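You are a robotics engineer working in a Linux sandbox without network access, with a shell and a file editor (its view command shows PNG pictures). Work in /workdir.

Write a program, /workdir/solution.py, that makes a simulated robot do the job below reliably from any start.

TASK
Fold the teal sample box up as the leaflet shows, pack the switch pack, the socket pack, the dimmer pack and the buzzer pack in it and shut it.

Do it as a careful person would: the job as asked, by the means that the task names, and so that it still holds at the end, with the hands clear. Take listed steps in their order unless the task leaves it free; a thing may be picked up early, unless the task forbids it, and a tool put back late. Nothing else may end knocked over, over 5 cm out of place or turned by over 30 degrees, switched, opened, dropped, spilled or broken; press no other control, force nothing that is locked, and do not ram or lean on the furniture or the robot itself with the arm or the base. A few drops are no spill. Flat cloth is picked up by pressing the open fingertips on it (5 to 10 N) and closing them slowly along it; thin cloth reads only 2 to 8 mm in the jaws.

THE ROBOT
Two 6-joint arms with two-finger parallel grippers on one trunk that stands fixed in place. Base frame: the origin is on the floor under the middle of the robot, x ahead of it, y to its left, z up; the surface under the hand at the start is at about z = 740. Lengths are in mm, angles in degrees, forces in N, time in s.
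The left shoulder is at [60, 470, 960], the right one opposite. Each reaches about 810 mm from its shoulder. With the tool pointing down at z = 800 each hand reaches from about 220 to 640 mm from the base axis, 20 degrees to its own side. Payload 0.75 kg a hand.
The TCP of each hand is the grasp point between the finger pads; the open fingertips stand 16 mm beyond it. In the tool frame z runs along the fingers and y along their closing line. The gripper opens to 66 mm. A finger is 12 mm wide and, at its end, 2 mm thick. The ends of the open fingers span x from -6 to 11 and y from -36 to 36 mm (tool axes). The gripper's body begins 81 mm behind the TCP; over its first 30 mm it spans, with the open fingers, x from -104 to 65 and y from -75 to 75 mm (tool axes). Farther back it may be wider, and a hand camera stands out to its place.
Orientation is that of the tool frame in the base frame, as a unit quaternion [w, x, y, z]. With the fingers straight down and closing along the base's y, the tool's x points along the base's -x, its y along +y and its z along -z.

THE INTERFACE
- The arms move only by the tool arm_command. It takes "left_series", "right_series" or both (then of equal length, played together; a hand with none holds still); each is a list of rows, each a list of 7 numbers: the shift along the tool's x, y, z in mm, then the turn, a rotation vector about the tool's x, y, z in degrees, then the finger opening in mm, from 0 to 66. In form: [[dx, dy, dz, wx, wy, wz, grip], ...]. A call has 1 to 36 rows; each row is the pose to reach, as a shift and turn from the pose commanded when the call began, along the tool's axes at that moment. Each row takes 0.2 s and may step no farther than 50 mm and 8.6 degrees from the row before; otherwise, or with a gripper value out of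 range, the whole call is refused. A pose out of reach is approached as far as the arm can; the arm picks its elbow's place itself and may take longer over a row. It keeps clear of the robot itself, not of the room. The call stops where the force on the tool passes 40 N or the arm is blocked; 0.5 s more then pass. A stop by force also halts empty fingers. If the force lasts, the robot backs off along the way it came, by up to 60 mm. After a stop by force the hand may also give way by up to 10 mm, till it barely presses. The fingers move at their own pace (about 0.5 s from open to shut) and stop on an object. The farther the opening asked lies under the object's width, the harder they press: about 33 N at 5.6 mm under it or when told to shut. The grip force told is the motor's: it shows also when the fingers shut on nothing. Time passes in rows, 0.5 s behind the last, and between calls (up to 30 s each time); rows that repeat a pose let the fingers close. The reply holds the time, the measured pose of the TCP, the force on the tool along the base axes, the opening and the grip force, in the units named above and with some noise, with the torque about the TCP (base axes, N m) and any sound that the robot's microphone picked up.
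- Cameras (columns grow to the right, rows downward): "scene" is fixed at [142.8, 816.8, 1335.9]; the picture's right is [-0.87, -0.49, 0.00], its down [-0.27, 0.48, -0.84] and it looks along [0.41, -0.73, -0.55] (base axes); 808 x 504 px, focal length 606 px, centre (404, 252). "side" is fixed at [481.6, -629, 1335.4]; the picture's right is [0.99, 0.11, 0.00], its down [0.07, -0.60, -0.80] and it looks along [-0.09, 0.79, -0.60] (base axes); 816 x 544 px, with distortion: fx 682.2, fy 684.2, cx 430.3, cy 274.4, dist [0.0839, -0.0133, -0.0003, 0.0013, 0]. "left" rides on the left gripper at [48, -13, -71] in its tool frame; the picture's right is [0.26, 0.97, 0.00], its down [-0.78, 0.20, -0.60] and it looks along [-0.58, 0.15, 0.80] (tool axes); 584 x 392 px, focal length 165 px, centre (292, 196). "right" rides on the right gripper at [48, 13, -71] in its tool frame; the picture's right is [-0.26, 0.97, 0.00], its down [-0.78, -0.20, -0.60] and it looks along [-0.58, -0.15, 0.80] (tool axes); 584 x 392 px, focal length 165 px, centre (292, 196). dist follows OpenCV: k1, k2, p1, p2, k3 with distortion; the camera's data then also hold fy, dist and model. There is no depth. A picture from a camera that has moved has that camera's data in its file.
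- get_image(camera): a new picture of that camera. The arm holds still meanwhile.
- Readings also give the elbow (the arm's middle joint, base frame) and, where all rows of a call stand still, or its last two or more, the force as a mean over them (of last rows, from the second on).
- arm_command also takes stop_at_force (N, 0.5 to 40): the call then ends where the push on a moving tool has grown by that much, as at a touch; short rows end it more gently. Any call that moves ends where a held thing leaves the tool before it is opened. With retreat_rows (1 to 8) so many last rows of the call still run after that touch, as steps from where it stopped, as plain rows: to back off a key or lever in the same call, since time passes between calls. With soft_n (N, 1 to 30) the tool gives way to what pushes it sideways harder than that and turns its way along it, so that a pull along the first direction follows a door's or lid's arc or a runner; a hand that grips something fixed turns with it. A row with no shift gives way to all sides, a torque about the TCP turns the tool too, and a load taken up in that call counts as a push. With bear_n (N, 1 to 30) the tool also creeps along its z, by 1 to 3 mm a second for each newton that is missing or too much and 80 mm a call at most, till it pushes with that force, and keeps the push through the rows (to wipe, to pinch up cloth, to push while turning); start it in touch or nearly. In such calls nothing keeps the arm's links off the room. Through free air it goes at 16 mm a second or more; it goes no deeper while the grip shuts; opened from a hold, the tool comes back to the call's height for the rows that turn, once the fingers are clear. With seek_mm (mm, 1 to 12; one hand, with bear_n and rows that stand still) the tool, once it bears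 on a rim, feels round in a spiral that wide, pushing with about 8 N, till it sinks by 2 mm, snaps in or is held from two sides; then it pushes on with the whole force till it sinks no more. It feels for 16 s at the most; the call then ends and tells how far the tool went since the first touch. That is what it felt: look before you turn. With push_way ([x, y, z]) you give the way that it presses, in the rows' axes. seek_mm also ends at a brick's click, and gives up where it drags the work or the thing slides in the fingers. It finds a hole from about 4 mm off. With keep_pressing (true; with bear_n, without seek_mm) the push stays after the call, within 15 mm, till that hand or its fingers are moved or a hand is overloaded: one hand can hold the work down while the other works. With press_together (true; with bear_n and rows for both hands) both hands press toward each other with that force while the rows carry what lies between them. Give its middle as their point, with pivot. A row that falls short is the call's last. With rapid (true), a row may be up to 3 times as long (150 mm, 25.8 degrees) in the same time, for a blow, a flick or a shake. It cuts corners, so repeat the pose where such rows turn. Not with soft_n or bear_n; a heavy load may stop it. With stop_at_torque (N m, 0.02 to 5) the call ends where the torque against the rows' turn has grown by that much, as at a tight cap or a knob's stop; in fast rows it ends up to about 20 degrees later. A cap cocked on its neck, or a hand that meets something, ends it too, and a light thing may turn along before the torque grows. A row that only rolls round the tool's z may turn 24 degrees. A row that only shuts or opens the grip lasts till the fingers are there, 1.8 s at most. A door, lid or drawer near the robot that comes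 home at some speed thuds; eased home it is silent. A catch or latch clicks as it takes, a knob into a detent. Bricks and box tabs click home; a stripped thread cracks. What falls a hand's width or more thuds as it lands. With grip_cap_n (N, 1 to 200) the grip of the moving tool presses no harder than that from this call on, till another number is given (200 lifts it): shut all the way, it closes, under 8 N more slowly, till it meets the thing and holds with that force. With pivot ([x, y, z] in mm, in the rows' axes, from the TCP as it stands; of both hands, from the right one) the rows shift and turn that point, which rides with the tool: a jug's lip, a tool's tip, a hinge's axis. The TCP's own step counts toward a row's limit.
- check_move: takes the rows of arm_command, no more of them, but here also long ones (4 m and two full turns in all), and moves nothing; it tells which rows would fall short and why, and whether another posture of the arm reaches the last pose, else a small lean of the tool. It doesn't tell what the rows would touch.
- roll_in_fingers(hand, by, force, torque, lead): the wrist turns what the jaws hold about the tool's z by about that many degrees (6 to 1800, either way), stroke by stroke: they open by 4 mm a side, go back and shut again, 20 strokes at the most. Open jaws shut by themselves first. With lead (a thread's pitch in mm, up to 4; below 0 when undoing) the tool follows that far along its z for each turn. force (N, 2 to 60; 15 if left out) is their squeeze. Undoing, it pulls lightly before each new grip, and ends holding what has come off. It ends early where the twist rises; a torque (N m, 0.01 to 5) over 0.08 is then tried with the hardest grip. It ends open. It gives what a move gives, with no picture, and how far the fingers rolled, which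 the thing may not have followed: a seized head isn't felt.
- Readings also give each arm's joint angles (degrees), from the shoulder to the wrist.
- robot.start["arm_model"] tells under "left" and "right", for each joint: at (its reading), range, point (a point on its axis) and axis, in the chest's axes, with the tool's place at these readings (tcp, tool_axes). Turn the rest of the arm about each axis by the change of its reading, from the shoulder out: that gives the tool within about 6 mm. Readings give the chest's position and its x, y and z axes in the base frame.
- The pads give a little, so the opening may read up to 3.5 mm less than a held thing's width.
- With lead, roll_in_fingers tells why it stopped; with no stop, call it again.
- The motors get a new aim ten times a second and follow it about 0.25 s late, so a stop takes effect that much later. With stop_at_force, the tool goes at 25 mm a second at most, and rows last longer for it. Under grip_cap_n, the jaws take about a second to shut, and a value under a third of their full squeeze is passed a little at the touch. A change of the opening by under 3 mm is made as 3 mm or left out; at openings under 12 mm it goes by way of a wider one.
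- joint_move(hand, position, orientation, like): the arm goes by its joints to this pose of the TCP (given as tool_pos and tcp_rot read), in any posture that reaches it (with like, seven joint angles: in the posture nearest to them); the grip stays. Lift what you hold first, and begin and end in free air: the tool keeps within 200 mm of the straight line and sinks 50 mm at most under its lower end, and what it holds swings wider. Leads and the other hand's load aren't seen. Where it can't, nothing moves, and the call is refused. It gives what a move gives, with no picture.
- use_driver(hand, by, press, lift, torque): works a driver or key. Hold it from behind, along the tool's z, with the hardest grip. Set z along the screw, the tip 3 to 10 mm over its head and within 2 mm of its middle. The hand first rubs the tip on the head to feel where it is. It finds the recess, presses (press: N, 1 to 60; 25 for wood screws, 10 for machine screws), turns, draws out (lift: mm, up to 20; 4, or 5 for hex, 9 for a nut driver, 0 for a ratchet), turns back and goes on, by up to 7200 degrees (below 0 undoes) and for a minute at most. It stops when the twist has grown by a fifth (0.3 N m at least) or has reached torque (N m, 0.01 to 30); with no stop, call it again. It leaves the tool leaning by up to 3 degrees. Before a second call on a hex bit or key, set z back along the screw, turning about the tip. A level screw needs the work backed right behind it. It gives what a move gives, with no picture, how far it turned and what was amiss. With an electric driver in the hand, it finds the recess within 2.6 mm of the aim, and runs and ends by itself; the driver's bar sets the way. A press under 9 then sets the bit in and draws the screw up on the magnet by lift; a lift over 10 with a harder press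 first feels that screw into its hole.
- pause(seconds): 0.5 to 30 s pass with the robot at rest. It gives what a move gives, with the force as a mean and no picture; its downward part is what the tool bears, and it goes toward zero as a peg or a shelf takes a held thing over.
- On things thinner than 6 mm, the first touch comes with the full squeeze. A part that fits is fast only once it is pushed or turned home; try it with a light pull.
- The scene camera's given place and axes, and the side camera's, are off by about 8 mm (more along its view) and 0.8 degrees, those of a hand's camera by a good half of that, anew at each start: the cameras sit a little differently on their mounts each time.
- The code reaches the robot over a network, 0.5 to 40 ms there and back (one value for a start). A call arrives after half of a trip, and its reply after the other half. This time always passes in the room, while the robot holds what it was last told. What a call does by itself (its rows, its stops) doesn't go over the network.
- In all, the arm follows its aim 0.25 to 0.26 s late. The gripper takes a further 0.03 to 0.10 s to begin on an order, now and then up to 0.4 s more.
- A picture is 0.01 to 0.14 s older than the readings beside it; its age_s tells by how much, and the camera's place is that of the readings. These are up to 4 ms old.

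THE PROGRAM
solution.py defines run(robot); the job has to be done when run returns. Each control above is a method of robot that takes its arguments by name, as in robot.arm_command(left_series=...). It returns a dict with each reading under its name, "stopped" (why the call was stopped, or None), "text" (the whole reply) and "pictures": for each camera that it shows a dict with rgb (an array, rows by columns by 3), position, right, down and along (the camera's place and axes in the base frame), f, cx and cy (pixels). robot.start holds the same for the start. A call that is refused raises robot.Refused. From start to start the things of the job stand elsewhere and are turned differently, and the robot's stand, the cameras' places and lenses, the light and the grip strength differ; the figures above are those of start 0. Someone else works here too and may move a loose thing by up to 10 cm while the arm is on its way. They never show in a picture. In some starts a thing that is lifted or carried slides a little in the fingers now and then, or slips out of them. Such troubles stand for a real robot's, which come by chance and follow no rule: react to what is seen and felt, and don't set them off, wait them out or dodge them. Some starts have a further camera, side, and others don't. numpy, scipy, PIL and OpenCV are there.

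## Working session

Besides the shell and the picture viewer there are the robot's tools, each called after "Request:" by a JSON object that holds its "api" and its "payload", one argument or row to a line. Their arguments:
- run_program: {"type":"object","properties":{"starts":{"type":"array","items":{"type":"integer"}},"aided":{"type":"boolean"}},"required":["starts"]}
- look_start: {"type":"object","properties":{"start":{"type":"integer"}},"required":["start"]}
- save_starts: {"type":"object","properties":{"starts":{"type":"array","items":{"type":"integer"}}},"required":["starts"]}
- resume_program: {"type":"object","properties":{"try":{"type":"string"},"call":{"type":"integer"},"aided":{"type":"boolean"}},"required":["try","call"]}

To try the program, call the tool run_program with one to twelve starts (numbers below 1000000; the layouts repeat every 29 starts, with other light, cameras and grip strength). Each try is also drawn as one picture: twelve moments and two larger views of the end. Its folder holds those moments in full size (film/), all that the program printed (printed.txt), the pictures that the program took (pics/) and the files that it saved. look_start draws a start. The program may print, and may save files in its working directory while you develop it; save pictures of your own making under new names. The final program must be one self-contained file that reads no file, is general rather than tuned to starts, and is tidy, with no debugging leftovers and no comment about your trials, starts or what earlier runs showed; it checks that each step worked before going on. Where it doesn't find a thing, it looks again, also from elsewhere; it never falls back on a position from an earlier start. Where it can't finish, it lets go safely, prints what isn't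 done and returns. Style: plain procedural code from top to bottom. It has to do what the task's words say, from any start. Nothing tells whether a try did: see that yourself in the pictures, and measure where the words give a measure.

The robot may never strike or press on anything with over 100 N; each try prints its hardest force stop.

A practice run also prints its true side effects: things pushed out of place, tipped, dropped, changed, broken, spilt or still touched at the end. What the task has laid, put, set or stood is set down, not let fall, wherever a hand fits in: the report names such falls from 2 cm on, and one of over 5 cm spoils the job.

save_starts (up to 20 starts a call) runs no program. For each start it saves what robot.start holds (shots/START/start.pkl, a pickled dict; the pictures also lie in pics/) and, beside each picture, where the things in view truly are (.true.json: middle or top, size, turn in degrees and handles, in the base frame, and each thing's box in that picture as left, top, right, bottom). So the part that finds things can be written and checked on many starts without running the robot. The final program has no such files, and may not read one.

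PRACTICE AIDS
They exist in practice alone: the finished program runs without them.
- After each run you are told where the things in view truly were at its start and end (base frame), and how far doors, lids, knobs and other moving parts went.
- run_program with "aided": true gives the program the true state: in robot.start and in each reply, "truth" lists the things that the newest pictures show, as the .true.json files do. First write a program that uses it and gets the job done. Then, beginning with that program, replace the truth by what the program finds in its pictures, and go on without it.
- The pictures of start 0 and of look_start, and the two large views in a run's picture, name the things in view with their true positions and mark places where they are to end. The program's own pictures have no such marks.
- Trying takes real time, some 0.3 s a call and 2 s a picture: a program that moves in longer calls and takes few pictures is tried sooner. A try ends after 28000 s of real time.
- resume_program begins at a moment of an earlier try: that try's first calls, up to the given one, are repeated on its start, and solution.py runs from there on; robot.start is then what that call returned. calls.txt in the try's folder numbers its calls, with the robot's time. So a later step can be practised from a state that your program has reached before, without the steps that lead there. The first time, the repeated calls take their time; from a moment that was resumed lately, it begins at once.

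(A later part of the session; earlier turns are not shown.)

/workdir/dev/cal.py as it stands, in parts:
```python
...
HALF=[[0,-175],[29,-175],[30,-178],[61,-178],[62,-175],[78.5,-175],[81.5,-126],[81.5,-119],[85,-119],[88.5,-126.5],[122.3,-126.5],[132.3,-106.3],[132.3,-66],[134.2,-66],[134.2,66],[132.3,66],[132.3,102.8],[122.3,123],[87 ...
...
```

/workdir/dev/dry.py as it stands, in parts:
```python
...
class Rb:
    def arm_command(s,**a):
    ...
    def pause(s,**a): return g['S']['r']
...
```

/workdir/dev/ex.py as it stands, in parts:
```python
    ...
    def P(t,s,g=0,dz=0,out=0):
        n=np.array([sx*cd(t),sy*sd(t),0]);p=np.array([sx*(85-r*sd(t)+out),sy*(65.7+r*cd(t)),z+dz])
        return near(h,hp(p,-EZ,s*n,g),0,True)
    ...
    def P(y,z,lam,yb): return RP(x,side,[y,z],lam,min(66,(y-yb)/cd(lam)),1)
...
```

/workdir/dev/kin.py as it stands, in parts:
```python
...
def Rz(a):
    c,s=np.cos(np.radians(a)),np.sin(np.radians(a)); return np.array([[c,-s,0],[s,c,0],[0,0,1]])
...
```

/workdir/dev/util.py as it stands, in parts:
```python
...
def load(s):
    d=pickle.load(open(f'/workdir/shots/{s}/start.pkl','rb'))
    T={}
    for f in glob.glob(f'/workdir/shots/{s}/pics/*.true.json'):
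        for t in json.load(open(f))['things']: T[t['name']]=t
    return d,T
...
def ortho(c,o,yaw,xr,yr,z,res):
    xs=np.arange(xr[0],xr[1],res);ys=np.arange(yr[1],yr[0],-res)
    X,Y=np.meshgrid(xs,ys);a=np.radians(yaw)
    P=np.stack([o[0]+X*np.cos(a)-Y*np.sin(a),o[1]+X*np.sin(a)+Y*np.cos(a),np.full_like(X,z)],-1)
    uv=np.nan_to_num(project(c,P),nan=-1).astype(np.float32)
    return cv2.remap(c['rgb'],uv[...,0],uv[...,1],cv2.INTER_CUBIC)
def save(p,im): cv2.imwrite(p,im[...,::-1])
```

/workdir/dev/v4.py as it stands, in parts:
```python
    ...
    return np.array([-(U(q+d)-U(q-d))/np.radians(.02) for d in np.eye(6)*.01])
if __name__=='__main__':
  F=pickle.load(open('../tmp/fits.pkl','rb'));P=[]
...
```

Request:
{"api": "resume_program", "payload": {
  "try": "045_start16",
  "call": 385,
  "aided": true
}}

```text
start 16: the program ran to its end; ended at 773 s after 11 calls; force stops 0; side effects: none; picture: runs/046_start16/film.png
truly, at the start (base frame, mm): teal sample box middle [423.0, 178.0, 741.0], turned 14.0 degrees; switch pack middle [312.0, -122.0, 755.0], turned -141.0 degrees; teal sample box inside top [422.0, 179.0, 743.0], turned 14.0 degrees; socket pack middle [529.0, -322.0, 755.0], turned -31.0 degrees; dimmer pack middle [405.0, -119.0, 755.0], turned 99.0 degrees; buzzer pack middle [434.0, -339.0, 755.0], turned 89.0 degrees; teal sample box left front ear middle [340.0, 59.0, 741.0], turned to -0.0 degrees (shut 90.0, open 0.0); teal sample box left side middle [317.0, 151.0, 741.0], turned to -0.0 degrees (shut 90.0, open 0.0); teal sample box front wall middle [446.0, 86.0, 741.0], turned to -0.0 degrees (shut 90.0, open 0.0); teal sample box left back ear middle [294.0, 242.0, 741.0], turned to 0.0 degrees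 (shut 90.0, open 0.0); teal sample box wall top middle [453.0, 59.0, 741.0], turned to -0.0 degrees (shut 90.0, open 0.0); teal sample box inner wall middle [460.0, 32.0, 741.0], turned to -0.0 degrees (shut 90.0, open 0.0); teal sample box back wall middle [399.0, 269.0, 741.0], turned to -0.0 degrees (shut 90.0, open 0.0); teal sample box left lid wing middle [282.0, 334.0, 741.0], turned to 0.0 degrees (shut 90.0, open 0.0); teal sample box right front ear middle [552.0, 113.0, 741.0], turned to -0.0 degrees (shut 90.0, open 0.0); teal sample box right side middle [528.0, 205.0, 741.0], turned to -0.0 degrees (shut 90.0, open 0.0)
truly, at the end (base frame, mm): teal sample box middle [370.0, 146.0, 741.0], turned 1.0 degrees; switch pack middle [312.0, -122.0, 755.0], turned -141.0 degrees; teal sample box inside top [370.0, 148.0, 743.0], turned 1.0 degrees; socket pack middle [529.0, -322.0, 755.0], turned -31.0 degrees; dimmer pack middle [405.0, -119.0, 755.0], turned 99.0 degrees; buzzer pack middle [434.0, -339.0, 755.0], turned 89.0 degrees; teal sample box wall top middle [371.0, 80.0, 792.0], turned to 84.4 degrees (shut 90.0, open 0.0); teal sample box lid middle [369.0, 153.0, 792.0], turned to 92.1 degrees (shut 90.0, open 0.0); teal sample box back wall middle [368.0, 216.0, 767.0], turned to 87.5 degrees (shut 90.0, open 0.0); teal sample box front wall middle [371.0, 77.0, 767.0], turned to 89.5 degrees (shut 90.0, open 0.0); teal sample box lid flap middle [371.0, 88.0, 772.0], turned to 87.5 degrees (shut 90.0, open 0.0); teal sample box inner wall middle [371.0, 84.0, 768.0], turned to 94.8 degrees (shut 90.0, open 0.0); teal sample box right back ear middle [424.0, 213.0, 766.0], turned to 89.5 degrees (shut 90.0, open 0.0); teal sample box left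 back ear middle [313.0, 211.0, 766.0], turned to 89.8 degrees (shut 90.0, open 0.0); teal sample box right front ear middle [426.0, 81.0, 766.0], turned to 89.6 degrees (shut 90.0, open 0.0); teal sample box right lid wing middle [446.0, 152.0, 773.0], turned to 99.6 degrees (shut 90.0, open 0.0)
truly, parts that move: teal sample box left front ear turns from 90 (shut) to 0 (open) degrees: -0 at the start, -0 to -0 on the way, -0 at the end; teal sample box left side turns from 90 (shut) to 0 (open) degrees: -0 at the start, -0 to 90.9 on the way, 90.9 at the end; teal sample box front wall turns from 90 (shut) to 0 (open) degrees: -0 at the start, -0 to 90.3 on the way, 89.5 at the end; teal sample box left back ear turns from 90 (shut) to 0 (open) degrees: 0 at the start, 0 to 155.9 on the way, 89.8 at the end; teal sample box wall top turns from 90 (shut) to 0 (open) degrees: -0 at the start, -0 to 87.2 on the way, 84.4 at the end; teal sample box inner wall turns from 90 (shut) to 0 (open) degrees: -0 at the start, -0 to 95.3 on the way, 94.8 at the end; teal sample box back wall turns from 90 (shut) to 0 (open) degrees: -0 at the start, -1.3 to 90.5 on the way, 87.5 at the end; teal sample box left lid wing turns from 90 (shut) to 0 (open) degrees: 0 at the start, 0 to 93.6 on the way, 93.6 at the end
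0 {'back wall': 90.5, 'lid': 92.5, 'right back ear': 90.0, 'front wall': 89.5, 'left back ear': 90.0, 'lid flap': 87.8} [370.  147.    1.2]
B off {'back wall': 90.5, 'lid': 92.5, 'right back ear': 90.0, 'front wall': 89.5, 'left back ear': 90.1, 'lid flap': 87.8} [370.  146.    1.2]
53 {'back wall': 90.4, 'lid': 92.4, 'front wall': 89.5, 'right back ear': 89.9, 'left back ear': 89.9, 'lid flap': 87.8} [370.  146.    1.2]
54.5 {'lid': 92.1, 'back wall': 87.5, 'front wall': 89.5, 'right back ear': 89.5, 'lid flap': 87.5, 'left back ear': 89.8} [370.  146.    1.2]
56 {'lid': 92.1, 'back wall': 87.5, 'front wall': 89.5, 'lid flap': 87.5, 'right back ear': 89.5, 'left back ear': 89.8} [370.  146.    1.2]
58 {'lid': 92.1, 'back wall': 87.5, 'front wall': 89.5, 'lid flap': 87.5, 'right back ear': 89.5, 'left back ear': 89.8} [370.  146.    1.2]
61 {'lid': 92.1, 'back wall': 87.5, 'front wall': 89.5, 'lid flap': 87.5, 'right back ear': 89.5, 'left back ear': 89.8} [370.  146.    1.2]
65 {'lid': 92.1, 'back wall': 87.5, 'front wall': 89.5, 'lid flap': 87.5, 'right back ear': 89.5, 'left back ear': 89.8} [370.  146.    1.2]
70 {'lid': 92.1, 'back wall': 87.5, 'front wall': 89.5, 'lid flap': 87.5, 'right back ear': 89.5, 'left back ear': 89.8} [370.  146.    1.2]
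```

```bash
cd /workdir/dev; cat > ../solution.py <<'E'
def run(robot):
    robot.arm_command(left_series=[[0,0,-20*i,0,0,0,66] for i in range(1,5)])
    for i in range(5):
        r=robot.pause(seconds=25);r=robot.get_image(camera='left')
        print({t['name'][16:]:t['now'] for t in r['truth'] if 'now' in t})
    print([t for t in r['truth'] if 'now' not in t][:3])
E
```

```text
(no output)
```

Request:
{"api": "resume_program", "payload": {
  "try": "046_start16",
  "call": 396,
  "aided": true
}}

```text
start 16: the program ran to its end; ended at 902 s after 11 calls; force stops 0; side effects: none; picture: runs/047_start16/film.png
truly, at the start (base frame, mm): teal sample box middle [423.0, 178.0, 741.0], turned 14.0 degrees; switch pack middle [312.0, -122.0, 755.0], turned -141.0 degrees; teal sample box inside top [422.0, 179.0, 743.0], turned 14.0 degrees; socket pack middle [529.0, -322.0, 755.0], turned -31.0 degrees; dimmer pack middle [405.0, -119.0, 755.0], turned 99.0 degrees; buzzer pack middle [434.0, -339.0, 755.0], turned 89.0 degrees; teal sample box left front ear middle [340.0, 59.0, 741.0], turned to -0.0 degrees (shut 90.0, open 0.0); teal sample box left side middle [317.0, 151.0, 741.0], turned to -0.0 degrees (shut 90.0, open 0.0); teal sample box front wall middle [446.0, 86.0, 741.0], turned to -0.0 degrees (shut 90.0, open 0.0); teal sample box left back ear middle [294.0, 242.0, 741.0], turned to 0.0 degrees (shut 90.0, open 0.0); teal sample box wall top middle [453.0, 59.0, 741.0], turned to -0.0 degrees (shut 90.0, open 0.0); teal sample box inner wall middle [460.0, 32.0, 741.0], turned to -0.0 degrees (shut 90.0, open 0.0); teal sample box back wall middle [399.0, 269.0, 741.0], turned to -0.0 degrees (shut 90.0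, open 0.0); teal sample box left lid wing middle [282.0, 334.0, 741.0], turned to 0.0 degrees (shut 90.0, open 0.0); teal sample box right front ear middle [552.0, 113.0, 741.0], turned to -0.0 degrees (shut 90.0, open 0.0); teal sample box right side middle [528.0, 205.0, 741.0], turned to -0.0 degrees (shut 90.0, open 0.0)
truly, at the end (base frame, mm): teal sample box middle [370.0, 146.0, 741.0], turned 1.0 degrees; switch pack middle [312.0, -122.0, 755.0], turned -141.0 degrees; teal sample box inside top [370.0, 148.0, 743.0], turned 1.0 degrees; socket pack middle [529.0, -322.0, 755.0], turned -31.0 degrees; dimmer pack middle [405.0, -119.0, 755.0], turned 99.0 degrees; buzzer pack middle [434.0, -339.0, 755.0], turned 89.0 degrees; teal sample box wall top middle [371.0, 80.0, 792.0], turned to 84.4 degrees (shut 90.0, open 0.0); teal sample box front wall middle [371.0, 77.0, 767.0], turned to 89.5 degrees (shut 90.0, open 0.0); teal sample box lid flap middle [371.0, 88.0, 772.0], turned to 87.5 degrees (shut 90.0, open 0.0); teal sample box inner wall middle [371.0, 84.0, 768.0], turned to 94.8 degrees (shut 90.0, open 0.0); teal sample box lid middle [369.0, 153.0, 792.0], turned to 92.1 degrees (shut 90.0, open 0.0); teal sample box left lid wing middle [291.0, 148.0, 773.0], turned to 93.6 degrees (shut 90.0, open 0.0); teal sample box right lid wing middle [446.0, 152.0, 773.0], turned to 99.6 degrees (shut 90.0, open 0.0); teal sample box left side middle [286.0, 144.0, 767.0], turned to 90.9 degrees (shut 90.0, open 0.0); teal sample box right side middle [453.0, 148.0, 767.0], turned to 90.8 degrees (shut 90.0, open 0.0); teal sample box back wall middle [368.0, 216.0, 767.0], turned to 87.5 degrees (shut 90.0, open 0.0)
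truly, parts that move: teal sample box left front ear turns from 90 (shut) to 0 (open) degrees: -0 at the start, -0 to -0 on the way, -0 at the end; teal sample box left side turns from 90 (shut) to 0 (open) degrees: -0 at the start, -0 to 90.9 on the way, 90.9 at the end; teal sample box front wall turns from 90 (shut) to 0 (open) degrees: -0 at the start, -0 to 89.5 on the way, 89.5 at the end; teal sample box left back ear turns from 90 (shut) to 0 (open) degrees: 0 at the start, 0 to 0 on the way, 0 at the end; teal sample box wall top turns from 90 (shut) to 0 (open) degrees: -0 at the start, -0 to 84.4 on the way, 84.4 at the end; teal sample box inner wall turns from 90 (shut) to 0 (open) degrees: -0 at the start, -0 to 94.8 on the way, 94.8 at the end; teal sample box back wall turns from 90 (shut) to 0 (open) degrees: -0 at the start, -0 to 90.5 on the way, 87.5 at the end; teal sample box left lid wing turns from 90 (shut) to 0 (open) degrees: 0 at the start, 0 to 93.6 on the way, 93.6 at the end
{'wall top': 84.4, 'front wall': 89.5, 'lid flap': 87.5, 'inner wall': 94.8, 'lid': 92.1, 'left lid wing': 93.6, 'left side': 90.9, 'right lid wing': 99.6, 'back wall': 87.5, 'right side': 90.8}
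{'wall top': 84.4, 'front wall': 89.5, 'lid flap': 87.5, 'inner wall': 94.8, 'lid': 92.1, 'left lid wing': 93.6, 'right lid wing': 99.6, 'left side': 90.9, 'right side': 90.8, 'back wall': 87.5}
{'wall top': 84.4, 'front wall': 89.5, 'lid flap': 87.5, 'inner wall': 94.8, 'lid': 92.1, 'left lid wing': 93.6, 'right lid wing': 99.6, 'left side': 90.9, 'right side': 90.8, 'back wall': 87.5}
{'wall top': 84.4, 'front wall': 89.5, 'lid flap': 87.5, 'inner wall': 94.8, 'lid': 92.1, 'left lid wing': 93.6, 'right lid wing': 99.6, 'left side': 90.9, 'right side': 90.8, 'back wall': 87.5}
{'wall top': 84.4, 'front wall': 89.5, 'lid flap': 87.5, 'inner wall': 94.8, 'lid': 92.1, 'left lid wing': 93.6, 'right lid wing': 99.6, 'left side': 90.9, 'right side': 90.8, 'back wall': 87.5}
[{'name': 'teal sample box', 'centre': [370.0, 146.0, 741.0], 'size': [168.0, 138.0, 3.0], 'yaw': 1.0, 'tilt': 0, 'foot_top_z': [740.0, 743.0]}, {'name': 'switch pack', 'centre': [312.0, -122.0, 755.0], 'size': [54.0, 42.0, 30.0], 'yaw': -141.0, 'tilt': 0, 'foot_top_z': [740.0, 770.0]}, {'name': 'teal sample box inside', 'top': [370.0, 148.0, 743.0], 'size': [141.0, 101.0], 'yaw': 1.0}]
```

```bash
cd /workdir/dev; cat maps.py util.py plot.py | head -120; ls ../tmp; ls ../shots/0 ../shots/0/pics
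```

```text
from util import *
ims=[]
for s in range(29):
    d,T=load(s)
    A=[ortho(d['pictures'][c],(0,0),-90,(-700,500),(50,950),740,3.2) for c in ('scene','side')]
    g=[a.astype(int).max(2) for a in A]
    im=np.where((g[0]>=g[1])[...,None],A[0],A[1]).copy()
    im=np.clip(im*1.3,0,255).astype(np.uint8)
    f=lambda x,y:(int((700-y)/3.2),int((950-x)/3.2))
    for y in (470,-470): cv2.circle(im,f(60,y),int(600/3.2),(255,255,0),1)
    cv2.line(im,f(200,600),f(200,-600),(255,0,0),1)
    cv2.putText(im,str(s),(5,20),0,0.7,(255,255,0),2)
    ims.append(im)
    for n in ('leaflet','marker pen'):
        if n in T: print(s,T[n])
ims.append(ims[0]*0)
save('../tmp/a.png',np.vstack([np.hstack(ims[i*5:i*5+5]) for i in range(6)]))
import numpy as np, cv2, json, glob, pickle
def load(s):
    d=pickle.load(open(f'/workdir/shots/{s}/start.pkl','rb'))
    T={}
    for f in glob.glob(f'/workdir/shots/{s}/pics/*.true.json'):
        for t in json.load(open(f))['things']: T[t['name']]=t
    return d,T
def project(c,P):
    P=np.asarray(P,float)
    d=P-np.asarray(c['position'])
    x=d@np.asarray(c['right']);y=d@np.asarray(c['down']);z=d@np.asarray(c['along'])
    z=np.where(z>1,z,np.nan)
    x=x/z;y=y/z
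    if c.get('dist') is not None:
        k1,k2,p1,p2,k3=c['dist'];r2=x*x+y*y
        k=1+k1*r2+k2*r2*r2+k3*r2**3
        x,y=x*k+2*p1*x*y+p2*(r2+2*x*x),y*k+p1*(r2+2*y*y)+2*p2*x*y
    return np.stack([c['cx']+c['f']*x,c['cy']+c.get('fy',c['f'])*y],-1)
def ortho(c,o,yaw,xr,yr,z,res):
    xs=np.arange(xr[0],xr[1],res);ys=np.arange(yr[1],yr[0],-res)
    X,Y=np.meshgrid(xs,ys);a=np.radians(yaw)
    P=np.stack([o[0]+X*np.cos(a)-Y*np.sin(a),o[1]+X*np.sin(a)+Y*np.cos(a),np.full_like(X,z)],-1)
    uv=np.nan_to_num(project(c,P),nan=-1).astype(np.float32)
    return cv2.remap(c['rgb'],uv[...,0],uv[...,1],cv2.INTER_CUBIC)
def save(p,im): cv2.imwrite(p,im[...,::-1])
import numpy as np, cv2
def scatter(panels,path,cols=6,sz=300):
    rows=(len(panels)+cols-1)//cols;im=np.full((rows*sz,cols*sz,3),255,np.uint8)
    for i,(title,series) in enumerate(panels):
        ox,oy=(i%cols)*sz,(i//cols)*sz
        X=np.concatenate([np.asarray(s[0],float) for s in series]);Y=np.concatenate([np.asarray(s[1],float) for s in series])
        x0,x1,y0,y1=X.min(),X.max()+1e-9,Y.min(),Y.max()+1e-9
        f=lambda x,y:(int(ox+30+(x-x0)/(x1-x0)*(sz-40)),int(oy+sz-20-(y-y0)/(y1-y0)*(sz-45)))
        if y0<0<y1: cv2.line(im,f(x0,0),f(x1,0),(200,200,200))
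        if x0<0<x1: cv2.line(im,f(0,y0),f(0,y1),(200,200,200))
        for k,s in enumerate(series):
            for x,y in zip(*s[:2]): cv2.circle(im,f(x,y),2,[(255,0,0),(0,0,255),(0,150,0),(0,150,200),(150,0,150),(0,0,0)][k%6],-1)
        cv2.putText(im,f'{title} x[{x0:.1f},{x1:.1f}] y[{y0:.2f},{y1:.2f}]',(ox+2,oy+14),0,0.4,(0,0,0))
        cv2.rectangle(im,(ox,oy),(ox+sz,oy+sz),(0,0,0))
    cv2.imwrite(path,im)
a.png
b.png
fits.pkl
sc0.png
sc10.png
sc20.png
../shots/0:
pics
start.pkl

../shots/0/pics:
000_left.json
000_left.png
000_left.true.json
000_right.json
000_right.png
000_right.true.json
000_scene.json
000_scene.png
000_scene.true.json
000_side.json
000_side.png
000_side.true.json
```

```bash
cd /workdir/dev; cat > maps2.py <<'E'
from util import *
exec(open('kin.py').read());HALF=eval(open('cal.py').read().split('HALF=')[1].split('\n')[0]);H=np.array(HALF,float);OUT=np.vstack([H,H[-2:0:-1]*[-1,1]])
def boxpose(T):
    c=np.array(T['teal sample box']['centre'][:2]);v=np.array(T['teal sample box lid']['centre'][:2])-c;return np.r_[c,np.degrees(np.arctan2(v[1],v[0]))-90]
if __name__=='__main__':
  ims=[];res=3.0
  for s in range(29):
    d,T=load(s)
    A=[ortho(d['pictures'][c],(0,0),-90,(-620,460),(100,850),740,res) for c in ('scene','side') if c in d['pictures']]
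    g=[a.astype(int).max(2) for a in A];im=np.where((g[0]>=g[-1])[...,None],A[0],A[-1]).copy();im=np.clip(im*1.3,0,255).astype(np.uint8)
    f=lambda P:np.c_[(620-P[:,1])/res,(850-P[:,0])/res].round().astype(np.int32)
    b=boxpose(T);cv2.polylines(im,[f(OUT@Rz(b[2])[:2,:2].T+b[:2])],True,(0,255,255),1);cv2.polylines(im,[f(OUT+[395,150])],True,(255,255,0),1)
    for n,t in T.items():
        if 'teal' in n or 'centre' not in t: continue
        sz=np.array(t['size'][:2])/2;cv2.polylines(im,[f((np.array([[1,1],[1,-1],[-1,-1],[-1,1]])*sz)@Rz(t['yaw'])[:2,:2].T+t['centre'][:2])],True,(255,255,255) if 'pack' in n else (255,0,255),1)
    cv2.line(im,*map(tuple,f(np.array([[200,600],[200,-600.]]))),(255,0,0),1);cv2.putText(im,str(s),(5,20),0,0.7,(255,255,0),2);ims.append(im)
  ims.append(ims[0]*0);save('../tmp/a.png',np.vstack([np.hstack(ims[i*5:i*5+5]) for i in range(6)]))
  print(sorted({n for s in range(29) for n in load(s)[1] if 'teal' not in n}))
E
python3 maps2.py
```

```text
Traceback (most recent call last):
  File "/workdir/dev/maps2.py", line 12, in <module>
    b=boxpose(T);cv2.polylines(im,[f(OUT@Rz(b[2])[:2,:2].T+b[:2])],True,(0,255,255),1);cv2.polylines(im,[f(OUT+[395,150])],True,(255,255,0),1)
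  File "/workdir/dev/maps2.py", line 4, in boxpose
    c=np.array(T['teal sample box']['centre'][:2]);v=np.array(T['teal sample box lid']['centre'][:2])-c;return np.r_[c,np.degrees(np.arctan2(v[1],v[0]))-90]
                                                              ~^^^^^^^^^^^^^^^^^^^^^^^
KeyError: 'teal sample box lid'
```

View /workdir/tmp/a.png

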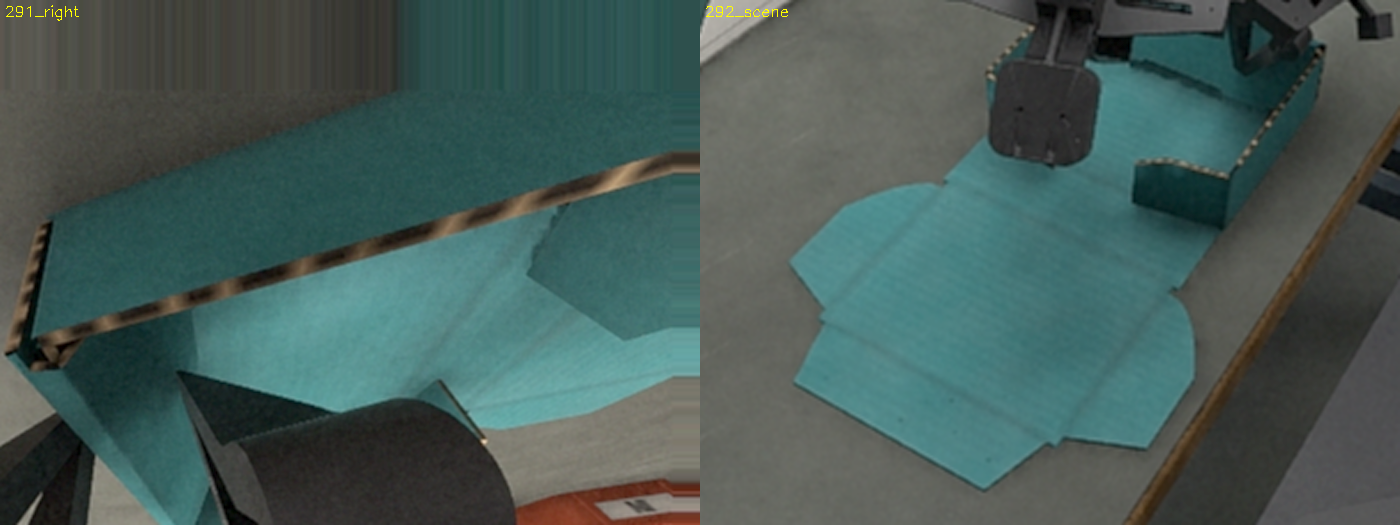

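```bash
cd /workdir/dev; python3 - <<'E'
s=open('maps2.py').read()
s=s.replace("v=np.array(T['teal sample box lid']['centre'][:2])-c;","n,k=[(n,k) for n,k in (('lid',1),('inner wall',-1),('back wall',1),('front wall',-1)) if 'teal sample box '+n in T][0];v=k*(np.array(T['teal sample box '+n]['centre'][:2])-c);")
open('maps2.py','w').write(s)
E
python3 maps2.py
```

```text
['buzzer pack', 'dimmer pack', 'leaflet', 'marker pen', 'socket pack', 'switch pack']
```

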